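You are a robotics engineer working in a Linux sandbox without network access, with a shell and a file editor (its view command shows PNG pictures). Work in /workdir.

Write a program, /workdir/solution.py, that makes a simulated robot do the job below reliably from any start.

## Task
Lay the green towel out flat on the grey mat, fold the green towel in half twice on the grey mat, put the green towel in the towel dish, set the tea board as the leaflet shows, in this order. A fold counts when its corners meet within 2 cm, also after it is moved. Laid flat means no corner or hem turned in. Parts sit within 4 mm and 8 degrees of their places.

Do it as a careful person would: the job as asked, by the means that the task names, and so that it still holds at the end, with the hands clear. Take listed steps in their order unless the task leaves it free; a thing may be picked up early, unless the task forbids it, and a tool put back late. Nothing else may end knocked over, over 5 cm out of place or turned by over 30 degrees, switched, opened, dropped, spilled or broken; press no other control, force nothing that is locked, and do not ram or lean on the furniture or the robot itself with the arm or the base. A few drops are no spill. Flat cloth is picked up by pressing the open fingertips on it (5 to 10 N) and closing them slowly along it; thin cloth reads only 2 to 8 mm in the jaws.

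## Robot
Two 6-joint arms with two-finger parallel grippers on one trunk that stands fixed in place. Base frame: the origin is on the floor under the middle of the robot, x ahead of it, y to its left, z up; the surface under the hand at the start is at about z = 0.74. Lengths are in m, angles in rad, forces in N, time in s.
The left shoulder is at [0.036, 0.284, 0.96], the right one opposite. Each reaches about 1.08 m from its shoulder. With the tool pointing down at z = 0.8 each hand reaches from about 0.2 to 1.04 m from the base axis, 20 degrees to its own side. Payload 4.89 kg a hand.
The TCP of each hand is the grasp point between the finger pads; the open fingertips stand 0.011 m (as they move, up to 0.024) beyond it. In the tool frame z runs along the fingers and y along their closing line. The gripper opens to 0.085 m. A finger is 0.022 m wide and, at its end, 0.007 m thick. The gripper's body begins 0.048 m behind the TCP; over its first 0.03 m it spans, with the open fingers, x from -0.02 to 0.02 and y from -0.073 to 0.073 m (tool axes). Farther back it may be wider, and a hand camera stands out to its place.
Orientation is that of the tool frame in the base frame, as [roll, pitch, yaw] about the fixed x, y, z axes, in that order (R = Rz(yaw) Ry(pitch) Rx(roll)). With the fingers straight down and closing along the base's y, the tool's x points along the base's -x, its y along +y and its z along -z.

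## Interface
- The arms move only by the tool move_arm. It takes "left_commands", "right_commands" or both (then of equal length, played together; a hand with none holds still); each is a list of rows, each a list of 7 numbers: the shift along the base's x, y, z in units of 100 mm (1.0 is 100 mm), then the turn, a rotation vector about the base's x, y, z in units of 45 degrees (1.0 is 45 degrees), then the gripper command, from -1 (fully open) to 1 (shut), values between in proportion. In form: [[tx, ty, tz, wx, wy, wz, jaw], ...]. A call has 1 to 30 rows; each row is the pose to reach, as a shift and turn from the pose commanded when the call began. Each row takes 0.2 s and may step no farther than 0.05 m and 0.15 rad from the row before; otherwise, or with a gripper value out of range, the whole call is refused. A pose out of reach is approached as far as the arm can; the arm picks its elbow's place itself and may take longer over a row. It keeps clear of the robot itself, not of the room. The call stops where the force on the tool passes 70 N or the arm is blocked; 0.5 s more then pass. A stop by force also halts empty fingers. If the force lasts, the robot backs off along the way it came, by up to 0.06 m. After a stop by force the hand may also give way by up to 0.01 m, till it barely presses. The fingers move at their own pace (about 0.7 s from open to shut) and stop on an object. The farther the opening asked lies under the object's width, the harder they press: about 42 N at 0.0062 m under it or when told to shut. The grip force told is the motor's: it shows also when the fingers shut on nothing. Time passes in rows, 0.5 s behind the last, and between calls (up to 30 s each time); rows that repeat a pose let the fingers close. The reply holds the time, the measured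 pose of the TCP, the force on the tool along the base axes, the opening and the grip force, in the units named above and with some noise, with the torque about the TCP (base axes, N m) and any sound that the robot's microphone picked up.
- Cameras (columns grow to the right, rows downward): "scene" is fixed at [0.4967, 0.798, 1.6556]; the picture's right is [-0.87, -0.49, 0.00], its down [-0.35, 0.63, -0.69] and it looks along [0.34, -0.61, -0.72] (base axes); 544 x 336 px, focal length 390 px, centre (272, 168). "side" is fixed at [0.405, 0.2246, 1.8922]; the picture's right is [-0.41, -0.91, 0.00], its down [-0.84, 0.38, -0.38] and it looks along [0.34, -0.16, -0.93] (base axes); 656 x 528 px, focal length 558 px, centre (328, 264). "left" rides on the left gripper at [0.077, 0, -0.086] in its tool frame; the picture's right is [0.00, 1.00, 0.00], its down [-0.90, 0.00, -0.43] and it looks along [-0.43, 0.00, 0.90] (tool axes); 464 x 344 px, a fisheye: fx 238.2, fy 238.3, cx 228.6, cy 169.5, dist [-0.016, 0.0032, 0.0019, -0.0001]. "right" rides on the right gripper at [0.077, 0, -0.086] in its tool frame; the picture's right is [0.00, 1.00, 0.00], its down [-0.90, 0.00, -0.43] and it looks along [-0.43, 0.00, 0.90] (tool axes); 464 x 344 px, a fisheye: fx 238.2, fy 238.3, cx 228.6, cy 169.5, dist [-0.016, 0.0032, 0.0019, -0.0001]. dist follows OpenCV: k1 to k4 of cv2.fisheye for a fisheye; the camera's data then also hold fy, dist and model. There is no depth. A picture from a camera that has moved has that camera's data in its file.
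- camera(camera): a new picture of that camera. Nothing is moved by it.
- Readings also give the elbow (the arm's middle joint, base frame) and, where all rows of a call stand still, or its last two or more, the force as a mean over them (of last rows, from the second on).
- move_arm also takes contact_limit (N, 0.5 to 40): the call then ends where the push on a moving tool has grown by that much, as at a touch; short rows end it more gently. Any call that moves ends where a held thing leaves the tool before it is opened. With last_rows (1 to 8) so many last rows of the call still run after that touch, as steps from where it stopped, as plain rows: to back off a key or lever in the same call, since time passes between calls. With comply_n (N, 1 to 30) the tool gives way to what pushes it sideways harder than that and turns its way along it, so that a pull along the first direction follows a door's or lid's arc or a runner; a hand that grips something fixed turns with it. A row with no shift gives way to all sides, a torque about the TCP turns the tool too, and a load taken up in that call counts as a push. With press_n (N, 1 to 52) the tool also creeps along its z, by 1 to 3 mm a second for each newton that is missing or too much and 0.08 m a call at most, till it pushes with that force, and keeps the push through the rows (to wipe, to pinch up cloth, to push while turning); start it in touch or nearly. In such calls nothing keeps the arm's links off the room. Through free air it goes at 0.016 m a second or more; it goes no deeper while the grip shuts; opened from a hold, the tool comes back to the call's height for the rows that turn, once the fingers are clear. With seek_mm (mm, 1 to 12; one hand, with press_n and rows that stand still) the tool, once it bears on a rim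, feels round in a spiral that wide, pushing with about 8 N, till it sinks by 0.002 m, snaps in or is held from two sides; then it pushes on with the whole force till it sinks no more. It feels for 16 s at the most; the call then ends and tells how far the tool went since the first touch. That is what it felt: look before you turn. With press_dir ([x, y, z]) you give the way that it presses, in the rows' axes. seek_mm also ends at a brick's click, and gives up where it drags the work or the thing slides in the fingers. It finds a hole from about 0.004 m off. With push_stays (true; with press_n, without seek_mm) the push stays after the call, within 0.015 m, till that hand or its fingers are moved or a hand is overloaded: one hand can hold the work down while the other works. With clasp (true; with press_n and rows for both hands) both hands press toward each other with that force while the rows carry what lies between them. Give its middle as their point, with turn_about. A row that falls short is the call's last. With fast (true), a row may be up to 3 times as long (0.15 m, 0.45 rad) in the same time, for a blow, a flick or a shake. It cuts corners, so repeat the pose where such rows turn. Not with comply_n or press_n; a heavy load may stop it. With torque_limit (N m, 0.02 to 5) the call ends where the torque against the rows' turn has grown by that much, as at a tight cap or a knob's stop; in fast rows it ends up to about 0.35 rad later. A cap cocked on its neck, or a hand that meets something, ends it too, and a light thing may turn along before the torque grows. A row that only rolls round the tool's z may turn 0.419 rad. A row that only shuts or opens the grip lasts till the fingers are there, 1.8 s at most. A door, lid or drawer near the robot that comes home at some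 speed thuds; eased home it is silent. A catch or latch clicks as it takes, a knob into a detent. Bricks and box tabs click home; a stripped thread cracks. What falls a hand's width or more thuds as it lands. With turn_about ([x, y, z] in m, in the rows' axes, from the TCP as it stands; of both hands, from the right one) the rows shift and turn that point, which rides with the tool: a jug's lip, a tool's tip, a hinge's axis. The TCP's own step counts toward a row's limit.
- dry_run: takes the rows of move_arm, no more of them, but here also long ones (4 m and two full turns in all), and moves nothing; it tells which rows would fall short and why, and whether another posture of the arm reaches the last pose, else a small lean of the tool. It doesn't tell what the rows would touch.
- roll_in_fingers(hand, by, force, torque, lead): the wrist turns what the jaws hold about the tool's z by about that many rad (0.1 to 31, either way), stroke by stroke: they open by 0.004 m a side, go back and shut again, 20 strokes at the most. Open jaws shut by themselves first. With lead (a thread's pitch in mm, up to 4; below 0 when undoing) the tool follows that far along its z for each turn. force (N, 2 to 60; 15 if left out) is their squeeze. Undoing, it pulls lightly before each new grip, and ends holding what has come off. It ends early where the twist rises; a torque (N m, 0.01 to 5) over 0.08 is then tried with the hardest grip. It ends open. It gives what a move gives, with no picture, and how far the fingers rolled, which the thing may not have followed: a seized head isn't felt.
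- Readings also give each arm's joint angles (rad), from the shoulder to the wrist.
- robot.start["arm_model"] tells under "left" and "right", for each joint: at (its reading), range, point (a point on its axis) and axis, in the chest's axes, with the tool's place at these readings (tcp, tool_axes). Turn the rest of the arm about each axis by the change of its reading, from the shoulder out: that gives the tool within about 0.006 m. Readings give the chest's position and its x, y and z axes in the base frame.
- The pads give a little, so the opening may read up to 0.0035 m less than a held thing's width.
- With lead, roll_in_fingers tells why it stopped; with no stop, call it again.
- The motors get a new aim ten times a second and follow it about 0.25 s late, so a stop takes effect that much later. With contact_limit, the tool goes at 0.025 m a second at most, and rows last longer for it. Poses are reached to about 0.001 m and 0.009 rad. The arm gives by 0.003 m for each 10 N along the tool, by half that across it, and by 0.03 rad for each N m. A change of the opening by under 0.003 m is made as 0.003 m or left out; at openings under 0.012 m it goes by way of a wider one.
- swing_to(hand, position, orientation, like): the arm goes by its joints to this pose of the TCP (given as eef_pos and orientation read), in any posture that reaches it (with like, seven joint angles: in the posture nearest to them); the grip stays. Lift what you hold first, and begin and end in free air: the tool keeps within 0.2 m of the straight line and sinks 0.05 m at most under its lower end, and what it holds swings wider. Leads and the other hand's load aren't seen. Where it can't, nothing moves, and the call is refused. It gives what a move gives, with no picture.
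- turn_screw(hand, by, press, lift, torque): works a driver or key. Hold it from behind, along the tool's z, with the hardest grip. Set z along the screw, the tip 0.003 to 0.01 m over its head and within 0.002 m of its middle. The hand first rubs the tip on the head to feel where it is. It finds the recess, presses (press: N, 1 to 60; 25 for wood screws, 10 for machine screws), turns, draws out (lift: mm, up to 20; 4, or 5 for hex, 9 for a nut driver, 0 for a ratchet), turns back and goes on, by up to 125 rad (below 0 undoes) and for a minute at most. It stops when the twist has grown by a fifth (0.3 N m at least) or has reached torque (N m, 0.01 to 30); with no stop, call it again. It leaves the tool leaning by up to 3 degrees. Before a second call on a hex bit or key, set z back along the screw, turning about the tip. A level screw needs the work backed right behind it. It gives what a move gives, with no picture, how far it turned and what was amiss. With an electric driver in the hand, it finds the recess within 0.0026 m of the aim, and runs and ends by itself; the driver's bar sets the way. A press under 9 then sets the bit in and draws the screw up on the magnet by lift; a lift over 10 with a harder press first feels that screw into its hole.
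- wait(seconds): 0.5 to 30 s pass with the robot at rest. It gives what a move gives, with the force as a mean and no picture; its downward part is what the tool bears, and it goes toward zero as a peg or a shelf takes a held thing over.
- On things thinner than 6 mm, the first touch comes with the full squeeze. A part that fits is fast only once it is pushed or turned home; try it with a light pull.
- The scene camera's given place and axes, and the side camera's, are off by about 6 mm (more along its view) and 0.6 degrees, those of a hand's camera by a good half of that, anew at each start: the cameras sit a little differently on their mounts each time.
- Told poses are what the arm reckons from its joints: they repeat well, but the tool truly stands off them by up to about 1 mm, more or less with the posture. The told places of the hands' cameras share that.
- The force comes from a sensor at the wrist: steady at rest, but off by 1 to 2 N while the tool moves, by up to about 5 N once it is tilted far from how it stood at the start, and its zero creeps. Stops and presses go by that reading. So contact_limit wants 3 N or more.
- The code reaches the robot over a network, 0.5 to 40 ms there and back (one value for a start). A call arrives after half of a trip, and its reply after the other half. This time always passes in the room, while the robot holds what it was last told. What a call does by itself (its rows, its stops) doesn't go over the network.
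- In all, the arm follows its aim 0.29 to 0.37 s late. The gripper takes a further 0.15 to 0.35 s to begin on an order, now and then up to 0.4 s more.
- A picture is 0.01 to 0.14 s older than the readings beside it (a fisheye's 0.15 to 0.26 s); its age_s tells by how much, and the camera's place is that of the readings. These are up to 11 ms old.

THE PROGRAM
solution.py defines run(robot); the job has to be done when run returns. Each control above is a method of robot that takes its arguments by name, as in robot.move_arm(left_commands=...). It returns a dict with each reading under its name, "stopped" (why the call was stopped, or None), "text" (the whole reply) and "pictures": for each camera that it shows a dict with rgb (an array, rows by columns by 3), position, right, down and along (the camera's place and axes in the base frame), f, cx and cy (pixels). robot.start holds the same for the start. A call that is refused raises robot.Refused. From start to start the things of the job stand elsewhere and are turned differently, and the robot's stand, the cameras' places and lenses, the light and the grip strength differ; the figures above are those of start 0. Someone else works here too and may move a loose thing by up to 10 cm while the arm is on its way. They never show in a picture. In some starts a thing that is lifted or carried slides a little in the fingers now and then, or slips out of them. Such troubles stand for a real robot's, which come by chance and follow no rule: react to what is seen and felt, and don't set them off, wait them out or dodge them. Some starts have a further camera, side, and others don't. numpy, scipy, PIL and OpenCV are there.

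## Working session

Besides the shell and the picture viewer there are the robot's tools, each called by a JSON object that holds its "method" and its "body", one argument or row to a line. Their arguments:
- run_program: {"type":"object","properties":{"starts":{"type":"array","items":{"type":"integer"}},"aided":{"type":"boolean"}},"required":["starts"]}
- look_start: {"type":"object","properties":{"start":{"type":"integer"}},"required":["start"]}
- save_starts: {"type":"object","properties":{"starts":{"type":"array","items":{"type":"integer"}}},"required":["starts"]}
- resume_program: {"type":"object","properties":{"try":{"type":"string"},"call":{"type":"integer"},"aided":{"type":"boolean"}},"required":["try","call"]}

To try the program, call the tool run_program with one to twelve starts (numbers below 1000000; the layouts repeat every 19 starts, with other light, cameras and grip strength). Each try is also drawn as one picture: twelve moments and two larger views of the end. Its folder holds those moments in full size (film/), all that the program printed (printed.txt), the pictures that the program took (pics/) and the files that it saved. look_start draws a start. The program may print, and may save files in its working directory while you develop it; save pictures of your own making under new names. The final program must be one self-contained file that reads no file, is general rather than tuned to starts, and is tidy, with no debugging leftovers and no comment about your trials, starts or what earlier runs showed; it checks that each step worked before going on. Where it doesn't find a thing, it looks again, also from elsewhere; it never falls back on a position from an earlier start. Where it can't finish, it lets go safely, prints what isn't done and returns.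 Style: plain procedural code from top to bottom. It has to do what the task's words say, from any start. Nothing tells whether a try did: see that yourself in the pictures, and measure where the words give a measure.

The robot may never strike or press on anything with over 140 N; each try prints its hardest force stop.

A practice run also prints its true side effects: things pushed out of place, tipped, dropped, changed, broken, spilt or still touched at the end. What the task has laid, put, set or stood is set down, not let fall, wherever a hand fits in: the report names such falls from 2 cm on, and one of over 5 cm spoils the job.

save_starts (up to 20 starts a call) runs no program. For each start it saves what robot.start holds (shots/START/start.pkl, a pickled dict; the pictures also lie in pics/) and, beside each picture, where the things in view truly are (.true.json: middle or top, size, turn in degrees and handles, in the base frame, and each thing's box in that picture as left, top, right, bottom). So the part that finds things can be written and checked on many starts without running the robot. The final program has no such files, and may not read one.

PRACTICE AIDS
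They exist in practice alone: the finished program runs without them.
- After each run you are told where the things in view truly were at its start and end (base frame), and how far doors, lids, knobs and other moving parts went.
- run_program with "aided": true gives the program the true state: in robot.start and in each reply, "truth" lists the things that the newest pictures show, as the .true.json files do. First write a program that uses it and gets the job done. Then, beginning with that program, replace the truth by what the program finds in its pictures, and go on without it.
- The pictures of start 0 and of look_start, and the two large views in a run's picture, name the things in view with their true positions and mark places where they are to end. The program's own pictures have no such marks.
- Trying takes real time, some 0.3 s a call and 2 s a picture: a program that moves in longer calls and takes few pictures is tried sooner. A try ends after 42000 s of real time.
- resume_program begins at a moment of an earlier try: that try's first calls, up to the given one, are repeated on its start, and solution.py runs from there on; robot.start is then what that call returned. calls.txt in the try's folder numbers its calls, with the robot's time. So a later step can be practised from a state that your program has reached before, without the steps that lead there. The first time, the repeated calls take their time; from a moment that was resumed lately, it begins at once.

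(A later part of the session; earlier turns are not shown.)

```bash
cd /workdir && wc -l dev/*.py && cat dev/lib.py
```

```text
   33 dev/dbg.py
   32 dev/e11.py
   50 dev/fake.py
  342 dev/fl.py
  253 dev/lib.py
   50 dev/off.py
    6 dev/pv.py
  182 dev/see.py
   29 dev/stub.py
   12 dev/sv.py
  989 total
import numpy as np
import cv2
from scipy import ndimage, optimize
from scipy.spatial.transform import Rotation as Rot

HANDS = ("left", "right")
DOWN = np.diag([-1.0, 1.0, -1.0])
UP = np.array([0.0, 0.0, 1.0])
TOP = 0.741
MAT = 0.42
DISH = 0.205
TOWEL = 0.317
S = {}


class Trouble(Exception):
    """A step did not go as it should."""


def V(*a):
    return np.array(a, float)


def flat(a):
    return V(np.cos(a), np.sin(a), 0)


def lifted(p, z=0.0):
    return V(p[0], p[1], z)


def angle(v):
    return np.arctan2(v[1], v[0])


def wrap(a):
    return (a + np.pi) % (2 * np.pi) - np.pi


def unit(v):
    v = np.asarray(v, float)
    return v / (np.linalg.norm(v) + 1e-12)


def turn(axis, angle):
    return Rot.from_rotvec(unit(axis) * angle).as_matrix()


def tool(yaw=0.0, lean=0.0, toward=0.0):
    """Fingers down, turned by yaw, then leaned so that they point toward that heading."""
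    return turn([np.sin(toward), -np.cos(toward), 0], lean) @ turn([0, 0, 1], yaw) @ DOWN


def begin(robot):
    S.update(robot=robot, now=robot.start, jaw={}, fix={h: np.zeros(6) for h in HANDS})
    for h in HANDS:
        w = robot.start[h + "_gripper_width"]
        S["jaw"][h] = 0.0 if w < 0.015 else w


def pose(h):
    r = S["now"]
    return np.array(r[h + "_eef_pos"]), Rot.from_euler("xyz", r[h + "_orientation"]).as_matrix()


def note(r):
    S["now"] = r
    return r


def rows_for(h, path):
    p0, R0 = pose(h)
    return [[*((p - p0) / 0.1), *(Rot.from_matrix(R @ R0.T).as_rotvec() / (np.pi / 4)),
             float(np.clip(1 - 2 * w / 0.085, -1, 1))] for p, R, w in path]


def between(h, a, b, t, twist=0.0):
    rv = Rot.from_matrix(b[1] @ a[1].T).as_rotvec()
    return (a[0] + (b[0] - a[0]) * t, Rot.from_rotvec(rv * t).as_matrix() @ a[1] @ turn([0, 0, 1], twist * t),
            a[2] + (b[2] - a[2]) * t)


def unwinding(h, a, b):
    """The whole turn about the tool's z, if any, that keeps the last joint off its stop between two poses."""
    rolls = [links(h, *between(h, a, b, t)[:2])["roll"] for t in np.linspace(0, 1, 9)]
    return np.unwrap(rolls)[-1] - rolls[-1]


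def move(left=None, right=None, step=0.045, spin=0.14, hold=0, **opts):
    """Each hand gets a list of waypoints (p, R, opening); None entries keep the last."""
    goals = {h: g for h, g in (("left", left), ("right", right)) if g is not None}
    goals = {h: (g if isinstance(g, list) else [g]) for h, g in goals.items()}
    last = {h: (*pose(h), S["jaw"][h]) for h in goals}
    paths = {h: [] for h in goals}
    for k in range(max(map(len, goals.values()))):
        nxt, twist, n = {}, {}, 1
        for h, g in goals.items():
            w = tuple(g[min(k, len(g) - 1)]) + (None,) * 3
            nxt[h] = tuple(last[h][i] if w[i] is None else w[i] for i in range(3))
            twist[h] = unwinding(h, last[h], nxt[h])
            turned = between(h, last[h], nxt[h], 0.01, twist[h])[1] @ last[h][1].T
            n = max(n, np.linalg.norm(nxt[h][0] - last[h][0]) / step, 100 * Rot.from_matrix(turned).magnitude() / spin)
        n = int(np.ceil(n))
        for h in goals:
            paths[h] += [between(h, last[h], nxt[h], t, twist[h]) for t in np.arange(1, n + 1) / n]
        last = nxt
    for h in goals:
        paths[h] += [paths[h][-1]] * hold
    for h in goals:
        for p, R, _ in paths[h]:
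            if not feasible(h, p, R, -0.003):
                log("INFEASIBLE", h, p.round(3), {k: np.round(v, 3).tolist() for k, v in links(h, p, R).items() if k not in ("elbow", "across")})
                raise Trouble("a place is out of the " + h + " arm's reach")
    for i in range(0, len(paths[h]), 30):
        r = note(S["robot"].move_arm(**{h + "_commands": rows_for(h, paths[h][i:i + 30]) for h in goals}, **opts))
        for h in goals:
            S["jaw"][h] = paths[h][i:i + 30][-1][2]
        if r["stopped"] and "contact_limit" in opts:
            break
        if r["stopped"] or "out of reach" in r["text"]:
            say("STOPPED")
            raise Trouble(r["stopped"] or "an arm fell short")
    return r


def go(h, *way, **opts):
    return move(**{h: list(way)}, **opts)


def shot(h, name=""):
    return corrected(S["robot"].camera(camera=h)["pictures"][h], S["fix"][h])


def axes(pic):
    return np.array([pic["right"], pic["down"], pic["along"]], float)


def project(pic, P):
    q = (np.asarray(P, float) - pic["position"]) @ axes(pic).T
    if "dist" not in pic:
        return q[..., :2] / np.maximum(q[..., 2:], 1e-6) * pic["f"] + [pic["cx"], pic["cy"]]
    r = np.hypot(q[..., 0], q[..., 1]) + 1e-12
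    t = np.arctan2(r, q[..., 2])
    d = t * (1 + sum(k * t ** (2 * i + 2) for i, k in enumerate(pic["dist"]))) / r
    return q[..., :2] * d[..., None] * [pic["f"], pic["fy"]] + [pic["cx"], pic["cy"]]


def rays(pic, uv):
    m = (np.asarray(uv, float) - [pic["cx"], pic["cy"]]) / [pic["f"], pic.get("fy", pic["f"])]
    if "dist" not in pic:
        q = np.concatenate([m, np.ones_like(m[..., :1])], -1)
    else:
        d = np.linalg.norm(m, axis=-1, keepdims=True) + 1e-12
        t = d
        for _ in range(5):
            t = d / (1 + sum(k * t ** (2 * i + 2) for i, k in enumerate(pic["dist"])))
        q = np.concatenate([m / d * np.sin(t), np.cos(t)], -1)
    q = q @ axes(pic)
    return q / np.linalg.norm(q, axis=-1, keepdims=True)


def on_plane(pic, uv, z):
    d = rays(pic, uv)
    return pic["position"] + d * ((z - pic["position"][2]) / d[..., 2:])


def links(h, p, R):
    """Elbow, forearm end and wrist centre for a tool pose, the reach to spare and the last joint's turn."""
    model = S["robot"].start["arm_model"][h]
    base = np.array(model["point"][0]) + S["robot"].start["chest position"]
    side = 1.0 if h == "right" else -1.0
    wrist = p - 0.242 * R[:, 2]
    d = wrist - base
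    a = np.arctan2(d[1], d[0]) - side * np.arcsin(min(1.0, 0.134 / np.hypot(d[0], d[1])))
    out, across = np.array([np.cos(a), np.sin(a), 0]), np.array([-np.sin(a), np.cos(a), 0])
    u = unit(np.cross(R[:, 2], across))
    end = wrist - 0.1 * u - side * 0.134 * across
    r, z = (end - base) @ out, (end - base)[2]
    far = np.hypot(r, z)
    rise = np.arctan2(z, r) + np.arccos(np.clip((far ** 2 + 0.425 ** 2 - 0.392 ** 2) / (0.85 * far), -1, 1))
    elbow = base + 0.425 * (np.cos(rise) * out + [0, 0, np.sin(rise)])
    return dict(elbow=elbow, end=end, wrist=wrist, across=side * across, spare=0.817 - far,
                roll=np.arctan2(-R[:, 1] @ -u * -1, -R[:, 0] @ u), skew=abs(R[:, 2] @ across))


def feasible(h, p, R, spare=0.015):
    k = links(h, p, R)
    return k["spare"] > spare and k["skew"] < 0.93 and abs(k["roll"]) < 3.0 and all(k[j][2] > 0.872 or k[j][0] < 0.47 for j in ("end", "wrist"))


def width(h):
    return S["now"][h + "_gripper_width"]


def heading(h, p):
    """The direction in which the arm stretches to reach p."""
    base = np.array(S["robot"].start["arm_model"][h]["point"][0]) + S["robot"].start["chest position"]
    d = (p - base)[:2]
    return angle(d) + (1 if h == "left" else -1) * np.arcsin(0.134 / np.linalg.norm(d))


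def point(head, lean, roll=0.0):
    """Fingers leaned from straight down toward a heading, then rolled about their own line."""
    return tool(head, lean, head) @ turn(UP, roll)


def upright(h, p, yaw, spare=0.02):
    """Fingers down and turned by yaw; leaned only as far as the reach needs, about their closing line first."""
    out = flat(heading(h, p))
    side = flat(yaw) * (1 if flat(yaw) @ out > 0 else -1)
    for k in np.arange(0, 1.2, 0.02):
        R = turn(np.cross(out, UP), max(0, k - 0.62)) @ tool(yaw, min(k, 0.62), angle(side))
        if links(h, p, R)["spare"] > spare:
            break
    return R


def tip_length(opening):
    """How far the fingertips stand beyond the TCP."""
    return 0.024 - 0.05715 * (1 - np.sqrt(1 - ((opening / 2 - 0.0054) / 0.05715) ** 2))


def fingertips(h):
    p, R = pose(h)
    return p + R[:, 2] * tip_length(min(width(h), 0.085))


def over(p, R, opening):
    """The TCP's place at which the lowest point between the fingertips is at p."""
    return p - R[:, 2] * tip_length(opening) - R[:, 0] * 0.011 * np.clip(-R[2, 0] * 10, -1, 1)


def tips(h, p, yaw, opening=0.0, tilt=None):
    """The waypoint that brings the fingertips to p; tilt is a further turn as a rotation vector."""
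    R = upright(h, p + 0.02 * UP, yaw)
    if tilt is not None:
        R = Rot.from_rotvec(tilt).as_matrix() @ R
    return over(p + UP * abs(R[2, 1]) * (opening / 2 + 0.007), R, opening), R, opening


def above(h, z):
    """The waypoint straight over the hand at that height or more, drawn in as far as the reach needs."""
    p, R = pose(h)
    p = lifted(p, max(p[2], z))
    while links(h, p, R)["spare"] < 0.005:
        p = p - 0.004 * flat(heading(h, p))
    return (p,)


def wrench(h):
    """The force on the tool, and the torque about the middle between the fingertips."""
    force, torque = (V(*S["now"][h + key]) for key in ("_wrist_force", "_torque"))
    return force, torque - np.cross(fingertips(h) - pose(h)[0], force)
```

```bash
cd /workdir && cat dev/see.py
```

```text
def plan_view(pic, centre, half, z, res=0.001):
    """The picture laid onto the plane z: columns run along x and rows along y, from centre - half."""
    ticks = np.arange(-half, half, res)
    X, Y = np.meshgrid(centre[0] + ticks, centre[1] + ticks)
    uv = project(pic, np.stack([X, Y, np.full_like(X, z)], -1)).astype(np.float32)
    return cv2.remap(pic["rgb"].astype(np.float32), uv[..., 0], uv[..., 1], cv2.INTER_LINEAR)


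def sample(image, uv):
    """The image's values at these pixel places; zero outside it."""
    at = [uv[..., 1], uv[..., 0]]
    if image.ndim == 2:
        return ndimage.map_coordinates(image.astype(np.float32), at, order=1)
    return np.stack([sample(image[..., k], uv) for k in range(3)], -1)


def balanced(view):
    """Colours relative to the pale table top, which makes up the brightest part of a plan view."""
    light = view.sum(-1)
    low, high = np.percentile(light[light > 30], [85, 97])
    return view / np.median(view[(light >= low) & (light <= high)], 0)


def find_rectangle(mask, centre, half, res, size, yaws):
    """Middle, yaw and fit (up to 1) of the rectangle of that size that the mask fills best while it leaves its rim free."""
    reach = int((np.hypot(*size) / 2 + 0.02) / res)
    X, Y = np.meshgrid(*[np.arange(-reach, reach + 1) * res] * 2)
    best = (None, 0.0, -1.0)
    for yaw in yaws:
        out = np.maximum(abs(X * np.cos(yaw) + Y * np.sin(yaw)) - size[0] / 2, abs(Y * np.cos(yaw) - X * np.sin(yaw)) - size[1] / 2)
        parts = ((out < 0, 0.5), ((out < 0) & (out > -0.014), 0.5), ((out >= 0) & (out < 0.014), -0.7))
        kernel = sum(part * weight / part.sum() for part, weight in parts)
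        _, fit, _, at = cv2.minMaxLoc(cv2.filter2D(mask.astype(np.float32), -1, kernel, borderType=cv2.BORDER_CONSTANT))
        if fit > best[2]:
            best = (V(*(np.array(at) * res + centre[:2] - half), 0), yaw, fit)
    return best


def find_mat(pic, centre):
    r, g, b = np.moveaxis(balanced(plan_view(pic, centre, 0.55, TOP, 0.004)), -1, 0)
    grey = (g > 0.3) & (g < 0.8) & (b > 0.97 * r) & (b < 1.35 * r) & (abs(g - r) < 0.12 * g)
    middle, yaw, fit = find_rectangle(grey, centre, 0.55, 0.004, (MAT, MAT), np.arange(-0.2, 0.21, 0.04))
    log("mat", middle, yaw, fit)
    return (middle, yaw) if fit > 0.4 else None


def find_dish(pic, centre):
    r, g, b = np.moveaxis(balanced(plan_view(pic, centre, 0.3, TOP + 0.017, 0.002)), -1, 0)
    wood = (r > 1.12 * g) & (r < 2.4 * g) & (b < 1.1 * g) & (g < 0.42)
    middle, yaw, fit = find_rectangle(wood, centre, 0.3, 0.002, (DISH, DISH), np.arange(-0.78, 0.78, 0.03))
    log("dish", middle, yaw, fit)
    return (middle, yaw) if fit > 0.45 else None


def mat_edges(pic, middle, yaw, search):
    """Pixels on the mat's four edges, with the number of the edge that each lies on."""
    found = []
    across = np.arange(-search, search, 0.0005)
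    for k in range(4):
        out = flat(yaw + k * np.pi / 2)
        points = (lifted(middle, TOP) + np.linspace(-0.19, 0.19, 40)[:, None, None] * np.cross(UP, out)
                  + (MAT / 2 + across)[:, None] * out)
        pixels = project(pic, points)
        for uv, rgb in zip(pixels, sample(pic["rgb"], pixels)):
            light = rgb.mean(1)
            dark, pale = rgb[:8].mean(0) + 1, rgb[-8:].mean(0) + 1
            ratio = dark / pale
            if 0.45 < ratio.mean() < 0.8 and np.ptp(ratio) < 0.12 and light.min() > 0.85 * dark.mean() > 30:
                i = np.argmax(ndimage.gaussian_filter1d(light, 3, order=1))
                if 8 < i < len(across) - 9:
                    found.append((*uv[i], k))
    return np.array(found).reshape(-1, 3)


def corrected(pic, fix):
    """The picture with its camera shifted and turned on its mount."""
    right, down, along = Rot.from_rotvec(fix[3:6]).as_matrix() @ axes(pic)
    return dict(pic, position=pic["position"] + fix[:3] @ axes(pic), right=right, down=down, along=along)


def calibrate(pics, middle, yaw):
    """How a hand's camera sits on its mount and where the mat lies, from views of the mat's edges."""
    x = np.r_[np.zeros(6), middle[:2], yaw, MAT / 2]
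    for search in (0.022, 0.012):
        edges = [mat_edges(corrected(pic, x), x[6:8], x[8], search) for pic in pics]

        def errors(x):
            out = [x[:3] / 0.003, x[3:6] / 0.006, [(x[9] - MAT / 2) / 0.001]]
            for pic, e in zip(pics, edges):
                points = on_plane(corrected(pic, x), e[:, :2], TOP)
                normal = np.stack([np.cos(x[8] + e[:, 2] * np.pi / 2), np.sin(x[8] + e[:, 2] * np.pi / 2)], 1)
                far = np.linalg.norm(points - pic["position"], axis=1)
                out.append((((points[:, :2] - x[6:8]) * normal).sum(1) - x[9]) / (0.002 * far))
            return np.concatenate(out)

        x = optimize.least_squares(errors, x, loss="cauchy", x_scale=0.003).x
    log("calibrated", (x[:6] * 1000).round(1), x[6:].round(4), [len(e) for e in edges], np.median(abs(errors(x))).round(2))
    return x[:6], V(x[6], x[7], 0), x[8]


def greenness(rgb):
    r, g, b = np.moveaxis(np.asarray(rgb, np.float32), -1, 0)
    return np.minimum(g - r, g - b) / (g + r + 8)


def towel_mask(pic, centre, half, z):
    """The largest green patch of a plan view."""
    mask = greenness(cv2.GaussianBlur(plan_view(pic, centre, half, z), (0, 0), 1.2)) > 0.015
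    labels, count = ndimage.label(ndimage.binary_opening(mask, np.ones((3, 3))))
    sizes = np.bincount(labels.ravel())[1:]
    return ndimage.binary_fill_holes(labels == 1 + np.argmax(sizes)) if count and sizes.max() > 4000 else None


def outline(pic, centre, z=TOP + 0.002, half=0.36):
    """The towel's outline on the table as points 1 mm apart, anticlockwise."""
    mask = towel_mask(pic, centre, half, z)
    if mask is None:
        return None
    c = cv2.findContours(mask.astype(np.uint8), cv2.RETR_EXTERNAL, cv2.CHAIN_APPROX_NONE)[0][0][:, 0].astype(float)
    if cv2.contourArea(c.astype(np.float32), True) < 0:
        c = c[::-1]
    c = np.mean([np.roll(c, k, 0) for k in range(-2, 3)], 0)
    s = np.r_[0, np.cumsum(np.linalg.norm(np.roll(c, -1, 0) - c, axis=1))]
    c = np.stack([np.interp(np.arange(0, s[-1]), s[:-1], c[:, k], period=s[-1]) for k in (0, 1)], 1)
    return c * 0.001 + np.asarray(centre)[:2] - half


def line(points):
    """Middle and direction (from the first to the last point) of a straight line through the points."""
    m = points.mean(0)
    d = np.linalg.svd(points - m, full_matrices=False)[2][0]
    return m, d * np.sign(d @ (points[-1] - points[0]))


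def meet(a, b):
    t = np.linalg.solve(np.c_[a[1], -b[1]], b[0] - a[0])
    return a[0] + a[1] * t[0]


def vertices(rim, arm=45):
    """Outward corners of an outline: place, the directions of both sides away from it, and their angle."""
    a, b = rim - np.roll(rim, 14, 0), np.roll(rim, -14, 0) - rim
    bend = np.arctan2(a[:, 0] * b[:, 1] - a[:, 1] * b[:, 0], (a * b).sum(1))
    peak = np.max([np.roll(bend, k) for k in range(-14, 15)], 0)
    out = []
    for i in np.flatnonzero((bend == peak) & (bend > 0.5)):
        before, after = (line(rim[(i + k * np.arange(8, arm)) % len(rim)]) for k in (-1, 1))
        opening = np.arccos(np.clip(before[1] @ after[1], -1, 1))
        p = meet(before, after) if 0.3 < opening < 2.6 else rim[i]
        out.append(dict(p=lifted(p), before=lifted(before[1]), after=lifted(after[1]), angle=opening))
    return out


def box(rim):
    """Corners of the rectangle that fits an outline: near right, far right, far left, near left."""
    yaw = np.radians((cv2.minAreaRect((rim * 1000).astype(np.float32))[2] + 45) % 90 - 45)
    sides = []
    for k in range(4):
        out = flat(yaw + (k - 1) * np.pi / 2)[:2]
        depth, along = rim @ out, rim @ [-out[1], out[0]]
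        near = (depth > depth.max() - 0.03) & (along > along.min() + 0.025) & (along < along.max() - 0.025)
        sides.append((out * (np.median(depth[near]) if near.any() else depth.max()), V(-out[1], out[0])))
    return np.array([lifted(meet(sides[k - 1], sides[k])) for k in range(4)])


def hanging_tip(pics, top):
    """The lowest tip of the towel that hangs from top: the lowest part of the space that is green in all views."""
    ticks = np.arange(-0.15, 0.15, 0.004)
    grid = top + np.stack(np.meshgrid(ticks, ticks, -np.arange(0.04, 0.5, 0.004), indexing="ij"), -1)
    solid = np.ones(grid.shape[:3], bool)
    for pic in pics:
        green = ndimage.binary_closing(greenness(cv2.GaussianBlur(pic["rgb"], (0, 0), 0.8)) > 0.012, np.ones((5, 5)))
        solid[solid] = sample(ndimage.binary_dilation(green), project(pic, grid[solid])) > 0.4
    labels, count = ndimage.label(solid, np.ones((3, 3, 3)))
    sizes = np.bincount(labels.ravel())[1:]
    if not count or sizes.max() < 300:
        return None
    points = grid[np.isin(labels, 1 + np.flatnonzero(sizes > 0.1 * sizes.max()))]
    low = points[np.argsort(points[:, 2])[:3]].mean(0)
    return lifted(points[(points[:, 2] < low[2] + 0.011) & (np.linalg.norm(points - low, axis=1) < 0.03)].mean(0), low[2])
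```

```bash
cd /workdir && cat dev/fl.py && cat dev/e11.py
```

```text
def on_mat(x, y, z=0.0):
    """A place given from the mat's middle, with its height over the mat."""
    return S["mat"] + [x, y, TOP + z]


def survey(name=""):
    """The left hand's view of the whole mat."""
    go("left", above("left", 0.86), (on_mat(-0.08, 0, 0.35), point(0, 0.12), 0.085), hold=2)
    return shot("left", name)


def park_right():
    return [above("right", 0.86), (on_mat(-0.27, -0.36, 0.22), point(0.8, 0.3))]


def locate_mat():
    move(left=above("left", 1.09), right=above("right", 1.12))
    for y in (0.35, 0.1, 0.6):
        go("left", (V(0.72, y, 1.09), point(0, 0.12), 0.085), hold=2)
        pics = [shot("left", "cal")]
        found = find_mat(pics[0], V(0.8, y))
        if found:
            break
    else:
        raise Trouble("the grey mat was not found")
    S["mat"] = found[0]
    for side in (-1, 1):
        go("left", (on_mat(-0.04, -0.05 * side, 0.22), tool(side * 1.5)), hold=2)
        pics.append(shot("left", "cal"))
    S["fix"]["left"], S["mat"], S["yaw"] = calibrate(pics, *found)


def pinch(jobs, opening, layers=0, force=7):
    """Pinch up a ridge of flat cloth. A job is the middle between the fingertips, their closing direction and the yaw.

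    With layers, the finger in that direction stands beside the hem and pushes all layers to the other, which pins them.
    Without, both stand on the cloth and take its top layer.
    """
    rise = {h: 0.0009 * layers for h in jobs}

    def aim(h, w, height=0.0):
        middle, out, yaw = jobs[h]
        R = turn(np.cross(UP, out), min(0.2, rise[h] / (w + 0.007))) @ upright(h, lifted(middle, 0.76), yaw)
        return over(lifted(middle, TOP + height) + (layers > 0) * out * (w - opening) / 2, R, opening), R, w

    down = dict(press_n=force, press_dir=[0, 0, -1])
    move(**{h: [aim(h, opening, 0.05), aim(h, opening, 0.004 + 0.001 * layers)] for h in jobs}, hold=3)
    free = {h: wrench(h) for h in jobs}
    for _ in range(5):
        move(**{h: (None, aim(h, opening)[1]) for h in jobs}, hold=3, **down)
        push = {h: (wrench(h)[0] - free[h][0])[2] for h in jobs}
        share = {h: (free[h][1] - wrench(h)[1]) @ np.cross(UP, jobs[h][1]) / max(2, push[h]) / (opening / 2 + 0.0035) for h in jobs}
        log("   share", *["%s %.2f F%.1f rise%.1f z%.4f lean%.2f" % (h[0], share[h], push[h], rise[h] * 1000, fingertips(h)[2], np.arccos(-pose(h)[1][2, 2])) for h in jobs])
        if all(push[h] > 0.65 * force and abs(share[h]) < 0.55 for h in jobs):
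            break
        for h in jobs:
            rise[h] -= 0.0006 * np.clip(share[h], -1, 1) * (push[h] > 0.5 * force)
    for h in jobs: snap(h, "pressed")
    shift = {h: pose(h)[0] - aim(h, opening)[0] for h in jobs}
    move(**{h: [(aim(h, w)[0] + shift[h], *aim(h, w)[1:]) for w in np.linspace(opening, 0, 11)[1:]] for h in jobs}, hold=2, **down)
    move(**{h: above(h, pose(h)[0][2] + 0.03) for h in jobs})
    log("RESULT", layers, {h[0]: width(h) for h in jobs})
    for h in jobs: snap(h, "lifted")


def holds(h):
    return width(h) > 0.0005


def lift_heap():
    """The right hand takes a fold of the towel where it lies beside the mat."""
    place = on_mat(0.1, -0.55)
    R = tool(-0.3, 0.45, -0.7)
    move(right=[above("right", 1.12), (lifted(place, 1.12) + [-0.1, 0.03, 0], tool(0, 0.25), 0.085)],
         left=(on_mat(-0.3, 0.05, 0.38), point(-0.2, 0.8)), hold=2)
    depth = 0.024
    for _ in range(8):
        mask = towel_mask(shot("right", "heap"), place, 0.25, TOP + 0.025)
        if mask is None:
            raise Trouble("the green towel was not found")
        row, column = np.unravel_index(np.argmax(ndimage.distance_transform_edt(mask)), mask.shape)
        found = lifted(place[:2] - 0.25 + V(column, row) * 0.001, TOP + depth)
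        moved, place = np.linalg.norm((found - place)[:2]), found
        log("heap", found, moved)
        if moved < 0.035 and pose("right")[0][2] < 1.0:
            go("right", (place - 0.08 * R[:, 2], R, 0.045), (place - 0.024 * R[:, 2],))
            go("right", (None, None, 0.0)); say("shut")
            go("right", above("right", 0.86))
            if holds("right"):
                return
            depth = max(0.004, depth - 0.01)
        p = place - 0.15 * R[:, 2]
        go("right", (p + [0, 0.03, 0] * np.array(pose("right")[0][2] > 1.0) + [0, 0, max(0, pose("right")[0][2] - p[2] - 0.08)], R, 0.085), (p,), hold=2)
    raise Trouble("the green towel could not be picked up")


def catch_lowest(h, head, lean):
    """The hand takes the lowest tip of the towel that hangs from the other. Gives the length that hung."""
    other = HANDS[h == "left"]
    for attempt in range(4):
        top, pics = fingertips(other), []
        for swing in (-0.45, 0.0, 0.45):
            go(h, (lifted(top, 1.14) - 0.16 * flat(head + swing), point(head + swing, 1.2), 0.07), hold=2 + 2 * (not pics))
            pics.append(shot(h, "hang"))
        tip = hanging_tip(pics, top)
        if tip is None or not holds(other):
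            raise Trouble("the towel fell")
        log("TIP", h[0], tip.round(3), "len %.3f" % (top[2] - tip[2]), *([(tip - S["own"][np.argmin(np.linalg.norm(S["own"] - tip, axis=1))]).round(3), "lowest", S["own"][:, 2].min()] if "own" in S else []))
        change = min(1.11 - tip[2], 1.55 - top[2])
        if abs(change) > 0.015:
            go(other, (pose(other)[0] + change * UP,), step=0.03)
            if abs(change) > 0.09:
                continue
            tip = tip + fingertips(other) - top
        R, aim = point(head, lean), tip + 0.01 * UP
        go(h, (aim - 0.1 * unit(R[:, 2] + flat(head)), R), (aim - 0.05 * R[:, 2],), (aim - 0.004 * R[:, 2],))
        go(h, (None, None, 0.0)); say("corner")
        if holds(h):
            return fingertips(other)[2] - tip[2]
        snap(h, "missed")
        go(h, (None, None, 0.07), (aim - 0.13 * flat(head),), hold=2)
    raise Trouble("no corner of the hanging towel could be caught")


def hang_from_right():
    go("right", above("right", 1.03), (on_mat(-0.01, -0.45, 0.48), point(0.3, 0.9)),
       (on_mat(-0.07, -0.22, 0.62), point(heading("right", on_mat(-0.07, -0.22)), 1.35)))


def hang_from_left():
    p, R = pose("right")
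    high = V(S["mat"][0] - 0.13, 0.6 * S["mat"][1] + 0.01, 1.5)
    move(left=[(lifted(high, 1.3) + [0, 0.04, 0], point(0.0, 1.2, 2.5)), (high, point(0.25, 1.14, 2.85))],
         right=[(p - 0.1 * R[:, 2] - [0, 0.03, 0],), (lifted(high, 1.14) - 0.18 * flat(0.1), point(0.1, 1.2), 0.07)])


def pass_over(keeper):
    """Both hands come level with the towel slack between them, and the other one lets go."""
    apart = max(0.17, 0.8 * np.linalg.norm(pose("left")[0] - pose("right")[0])) * V(0.15, -0.99, 0)
    if keeper == "left":
        p = on_mat(-0.07, -0.06, 0.5)
        move(left=(p, point(-0.3, 1.5, 1.4)), right=(p + apart, point(0.5, 1.2)))
    else:
        p = on_mat(-0.07, -0.24, 0.58)
        move(left=(p - apart, point(0.0, 1.2, 2.0)), right=(p, point(heading("right", p), 1.35)))
    go(HANDS[keeper == "left"], (None, None, 0.07))
    if keeper == "right":
        p, R = pose("left")
        go("left", (p - 0.1 * R[:, 2],), (on_mat(-0.26, -0.05, 0.4), point(-0.3, 1.2)))


def take_diagonal():
    """Starting from the right hand's hold, the hands take the lowest tip in turn until they hold opposite corners."""
    for _ in range(4):
        catch_lowest("left", -0.3, 2.0)
        pass_over("left")
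        hang_from_left()
        if catch_lowest("right", 0.55, 1.7) > 1.22 * TOWEL:
            return
        pass_over("right")
    raise Trouble("the towel did not hang out by a corner")


def cloth_frame(along, normal, bend):
    """The tool's axes when the cloth leaves the jaws along that line, bent by that much from the fingers."""
    t = V(-np.sin(bend), 0, -np.cos(bend))
    return np.c_[along, normal, np.cross(along, normal)] @ np.c_[t, [0, 1, 0], np.cross(t, [0, 1, 0])].T


def lay_triangle():
    """The towel is laid doubled along its diagonal, its free corners away from the robot; the right hand keeps its corner."""
    (pl, Rl), (pr, Rr) = pose("left"), pose("right")
    span = np.linalg.norm(pl - pr) - 0.01
    along, ahead = flat(1.36), flat(1.36 - np.pi / 2)

    def both(forward, height, pitch, span, rise=0.0):
        p = on_mat(-0.2, -0.22, 0.06 + height) + ahead * forward
        normal = -UP * np.cos(pitch) - ahead * np.sin(pitch)
        return (p + along * span + rise * UP, cloth_frame(-along, -normal, 1.75)), (p, cloth_frame(along, normal, 1.7))

    left, right = both(0.24, 0.26, 0.15, span)
    ways = dict(left=[], right=[])
    for t in (0.25, 0.5, 0.75, 1.0):
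        middle = (pl + pr) / 2 * (1 - t) + (left[0] + right[0]) / 2 * t
        half = unit(unit(pl - pr) * (1 - t) + along * t) * span / 2
        ways["left"].append((middle + half, between("left", (pl, Rl, 0), (*left, 0), t)[1]))
        ways["right"].append((middle - half, between("right", (pr, Rr, 0), (*right, 0), t)[1]))
    move(**ways)
    way = [both(*w, span + 0.02, rise) for *w, rise in
           ((0.24, 0.19, 0.35, 0), (0.17, 0.13, 0.55, 0), (0.02, 0.01, 0.85, 0.03), (0, 0, 0.85, 0.04))]
    move(left=[w[0] for w in way], right=[w[1] for w in way], step=0.03); say("triangle")
    p, R = pose("left")
    go("left", (p - 0.03 * along,), (None, None, 0.05), (None,), (None,), (p - 0.05 * R[:, 2] + 0.06 * UP,))


def take_apex():
    """The left hand pinches the upper one of the triangle's two free corners."""
    for attempt in range(3):
        rim = outline(survey("triangle"), S["mat"])
        if rim is None or not holds("right"):
            break
        apex = max(vertices(rim), key=lambda v: v["p"] @ flat(1.36 - np.pi / 2))
        hem = -apex["before"]
        inward = np.cross(UP, hem)
        middle = apex["p"] - hem * (0.018 + 0.008 * attempt) + inward * (0.031 + 0.004 * attempt)
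        yaw = angle(hem) if hem[1] > -0.3 else angle(-hem)
        go("left", tips("left", lifted(middle, 0.84), yaw, 0.04))
        pinch({"left": (middle, inward, yaw)}, 0.04)
        if holds("left"):
            return
    raise Trouble("the towel's free corner could not be pinched")


def lay_sheet():
    """The towel, held by two neighbouring corners, is laid toward the robot; its held edge is let go over the table's edge."""
    y = S["middle"][1] - TOWEL / 2 + 0.01
    hang = point(0.75, 1.3, -2.05)
    far = S["mat"][0] + 0.07
    while not feasible("right", V(far, y, 1.08), hang, 0.012):
        far -= 0.005

    def both(x, height, span):
        t = np.clip((0.3 - height) / 0.3, 0, 1)
        return ((V(x, y + span, TOP + height), tool(np.pi / 2, 0.15 + 0.3 * t, 0)),
                (V(x, y, TOP + height + 0.005), point(0.75, 1.3 - 0.25 * t, -2.05 + 0.45 * t)))

    span = min(TOWEL - 0.04, np.linalg.norm((pose("left")[0] - pose("right")[0])[:2]))
    left, right = both(far - 0.06, 0.35, span)
    move(left=[above("left", 1.0), left], right=[above("right", 1.0), right])
    go("left", (pose("left")[0] + [0, 0.045, 0],), contact_limit=3.5, step=0.02); say("stretched")
    span = (pose("left")[0] - pose("right")[0])[1] - 0.006
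    log("span", span)
    left, right = both(far, 0.335, span)
    move(left=left, right=right, step=0.02, hold=4)
    snap("left", "sheet")
    end = S["mat"][0] - 0.32
    way = [both(x, height, span) for x, height in ((far - 0.06, 0.275), (far - 0.2, 0.135), (end + 0.04, 0.03), (end, -0.005))]
    move(left=[w[0] for w in way], right=[w[1] for w in way], step=0.03); say("laid")
    snap("left", "laid")
    move(left=(None, None, 0.03), right=(None, None, 0.03), hold=4)
    move(**{h: [(pose(h)[0] - 0.04 * pose(h)[1][:, 2] + [-0.02, 0, 0.03],)] for h in HANDS})
    move(left=above("left", 0.95), right=park_right())


def slide(corners):
    """The left hand presses on the towel near its far edge and draws it square onto its place."""
    ahead = unit(corners[1] + corners[2] - corners[0] - corners[3])
    start = lifted((corners[1] + corners[2]) / 2 - 0.025 * ahead, TOP)
    end = lifted(S["middle"], TOP) + [TOWEL / 2 - 0.025, 0, 0]
    log("slide", start, end, angle(ahead))
    down = dict(press_n=4, press_dir=[0, 0, -1])
    go("left", tips("left", start + 0.05 * UP, angle(ahead), 0.085), tips("left", start + 0.004 * UP, angle(ahead), 0.085))
    go("left", (None,), hold=2, **down)
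    p, R, _ = tips("left", end, 0, 0.085)
    go("left", (lifted(p, pose("left")[0][2]), R), step=0.012, hold=1, **down); say("slid")


def flaws(rim, corners):
    """Lengths of the two sides, and how far the outline keeps from the worst corner of its rectangle."""
    blunt = max(np.linalg.norm(rim - c[:2], axis=1).min() for c in corners)
    return np.linalg.norm(corners[1] - corners[0]), np.linalg.norm(corners[3] - corners[0]), blunt


def fold_one(corners):
    """Both hands lift the towel by its middle line, and draw the two hanging halves over the table's edge onto the mat."""
    ends = {"right": (corners[0] + corners[1]) / 2, "left": (corners[2] + corners[3]) / 2}
    middle, half = (ends["left"] + ends["right"]) / 2, (ends["left"] - ends["right"]) / 2
    half = half - 0.016 * unit(half)
    ahead = unit(np.cross(half, UP))
    sides = {"left": 1, "right": -1}
    jobs = {h: (middle + half * k, ahead, angle(ahead) - k * np.pi / 2) for h, k in sides.items()}
    move(**{h: tips(h, lifted(p, 0.84), yaw, 0.04) for h, (p, _, yaw) in jobs.items()})
    pinch(jobs, 0.04)
    if not all(map(holds, HANDS)):
        raise Trouble("the towel's middle line could not be pinched")

    def both(way, opening=0.0):
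        return {h: [tips(h, V(S["mat"][0] + x, middle[1] + k * np.linalg.norm(half), TOP + z), -k * np.pi / 2, opening) for x, z in way]
                for h, k in sides.items()}

    move(**both([(-0.07, 0.17), (-0.29, 0.17), (-0.3, 0.1)]), step=0.04, hold=2)
    move(**both([(-0.19, 0.095), (-0.11, 0.055), (-0.055, 0.018), (-0.04, 0.008)]), step=0.025, hold=1); say("placed")
    move(**both([(-0.037, 0.012)], 0.03), hold=4)
    move(left=above("left", 0.86), right=park_right())


def fold_two(corners, way):
    """The left hand takes the middle of a short edge, both layers, and lays it over onto the other."""
    depth = 0.048
    start, end = [(corners[0] + corners[1]) / 2, (corners[2] + corners[3]) / 2][::way]
    along = unit(end - start)
    yaw, side = angle(along * way) - np.pi / 2, np.cross(UP, along)
    go("left", tips("left", lifted(start, 0.84), yaw, depth + 0.01))
    pinch({"left": (start + along * (depth / 2 - 0.005), -along, yaw)}, depth + 0.01, 2)
    if width("left") < 0.0015:
        raise Trouble("the towel's end could not be pinched")

    def at(back, height, tilt=0.0, opening=0.0):
        return tips("left", lifted(end - along * back, TOP + height), yaw, opening, side * tilt)

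    back = depth + 0.001
    go("left", at(0.235, 0.07), at(0.18, 0.095, 0.15), at(0.12, 0.07, 0.3), at(back + 0.02, 0.035, 0.45), at(back, 0.01, 0.45), step=0.022, hold=1)
    snap("left", "two_placed")
    go("left", at(back, 0.012, 0, 0.06), hold=5)
    snap("left", "two_opened")
    go("left", at(back, 0.009, 0, 0.06), at(-0.02, 0.009, 0, 0.06), step=0.015, hold=1)


def carry(corners, way, dish):
    """The left hand takes all four layers at an open edge and draws the towel into the dish."""
    depth = 0.045
    start, end = ((corners[0] + corners[3]) / 2, (corners[1] + corners[2]) / 2) if way == 1 else ((corners[0] + corners[1]) / 2, (corners[2] + corners[3]) / 2)
    along = unit(end - start)
    yaw = angle(along) - np.pi / 2
    go("left", tips("left", lifted(start, 0.84), yaw, depth + 0.01))
    pinch({"left": (start + along * (depth / 2 - 0.005), -along, yaw)}, depth + 0.01, 4)
    if width("left") < 0.002:
        raise Trouble("the folded towel could not be pinched")
    goal = lifted(dish, TOP + 0.003) + [0, depth - TOWEL / 4, 0]

    def at(back, height, yaw=0.0):
        return tips("left", goal + [0, back, height], yaw)

    if way == 1:
        go("left", tips("left", lifted(start + along * 0.09, TOP + 0.09), yaw), tips("left", lifted(start + along * 0.11, TOP + 0.15), yaw), at(0.42, 0.15), step=0.03, hold=1)
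        go("left", at(0.37, 0.1), at(0.3, 0.05), at(0.22, 0.04), step=0.02, hold=1)
    else:
        here = fingertips("left")
        back = min(0.2, here[1] - goal[1] - 0.06)
        lead = 0.6 * (angle(here - goal - [0, back, 0]) - np.pi / 2)
        go("left", tips("left", here + 0.3 * (goal + [0, back, 0.03] - here), lead), tips("left", here + 0.85 * (goal + [0, back, 0.03] - here), lead), at(back - 0.02, 0.045), step=0.015, hold=1)
    snap("left", "carried")
    go("left", at(0.1, 0.05), at(0.03, 0.035), at(0, 0.008), step=0.018, hold=1)
    snap("left", "dish_placed")
    down = dict(press_n=4, press_dir=[0, 0, -1])
    go("left", (None,), hold=2, **down)
    p = pose("left")[0]
    go("left", *[(p - [0, w / 2, 0], None, w) for w in np.linspace(0, 0.05, 7)[1:]], hold=2, **down)
    go("left", above("left", 0.82), (lifted(dish, 0.94) + [-0.03, 0.04, 0], tool(0, 0.35, -0.3), 0.085), hold=2)
    snap("left", "dish")

def run(robot):
    begin(robot)
    way = 1 if which() % 2 == 0 else -1
    try:
        locate_mat()
        S["middle"] = V(S["mat"][0] - 0.033, S["mat"][1] - 0.35 * max(0, S["mat"][1] - 0.37), 0)
        lift_heap()
        hang_from_right()
        take_diagonal()
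        lay_triangle()
        take_apex()
        lay_sheet()
        rim = outline(survey("over"), S["mat"])
        for k in range(2):
            slide(box(rim))
            rim = outline(survey("flat"), S["mat"])
            c = box(rim)
            a, b, blunt = flaws(rim, c)
            log("FLAT %.3f %.3f blunt %.3f" % (a, b, blunt), (c.mean(0) - S["middle"]).round(3), angle(c[1] - c[0]).round(2))
            if np.linalg.norm(c.mean(0) - S["middle"]) < 0.014 and abs(angle(c[1] - c[0])) < 0.07: break
        if min(a, b) < 0.29 or blunt > 0.035: return
        fold_one(c)
        rim = outline(survey("one"), S["mat"]); c = box(rim); log("ONE", np.round(flaws(rim, c), 3))
        fold_two(c, way)
        pic = survey("two")
        rim = outline(pic, S["mat"]); c = box(rim); log("TWO", np.round(flaws(rim, c), 3))
        go("left", (on_mat(0, -0.3, 0.28), tool(0, 0.3, -0.2)), hold=2)
        dish = find_dish(shot("left", "dishlook"), on_mat(0.05, -0.3))[0]
        carry(c, way, dish)
    except Trouble as e:
        log("TROUBLE", e); print("trouble", e)
```

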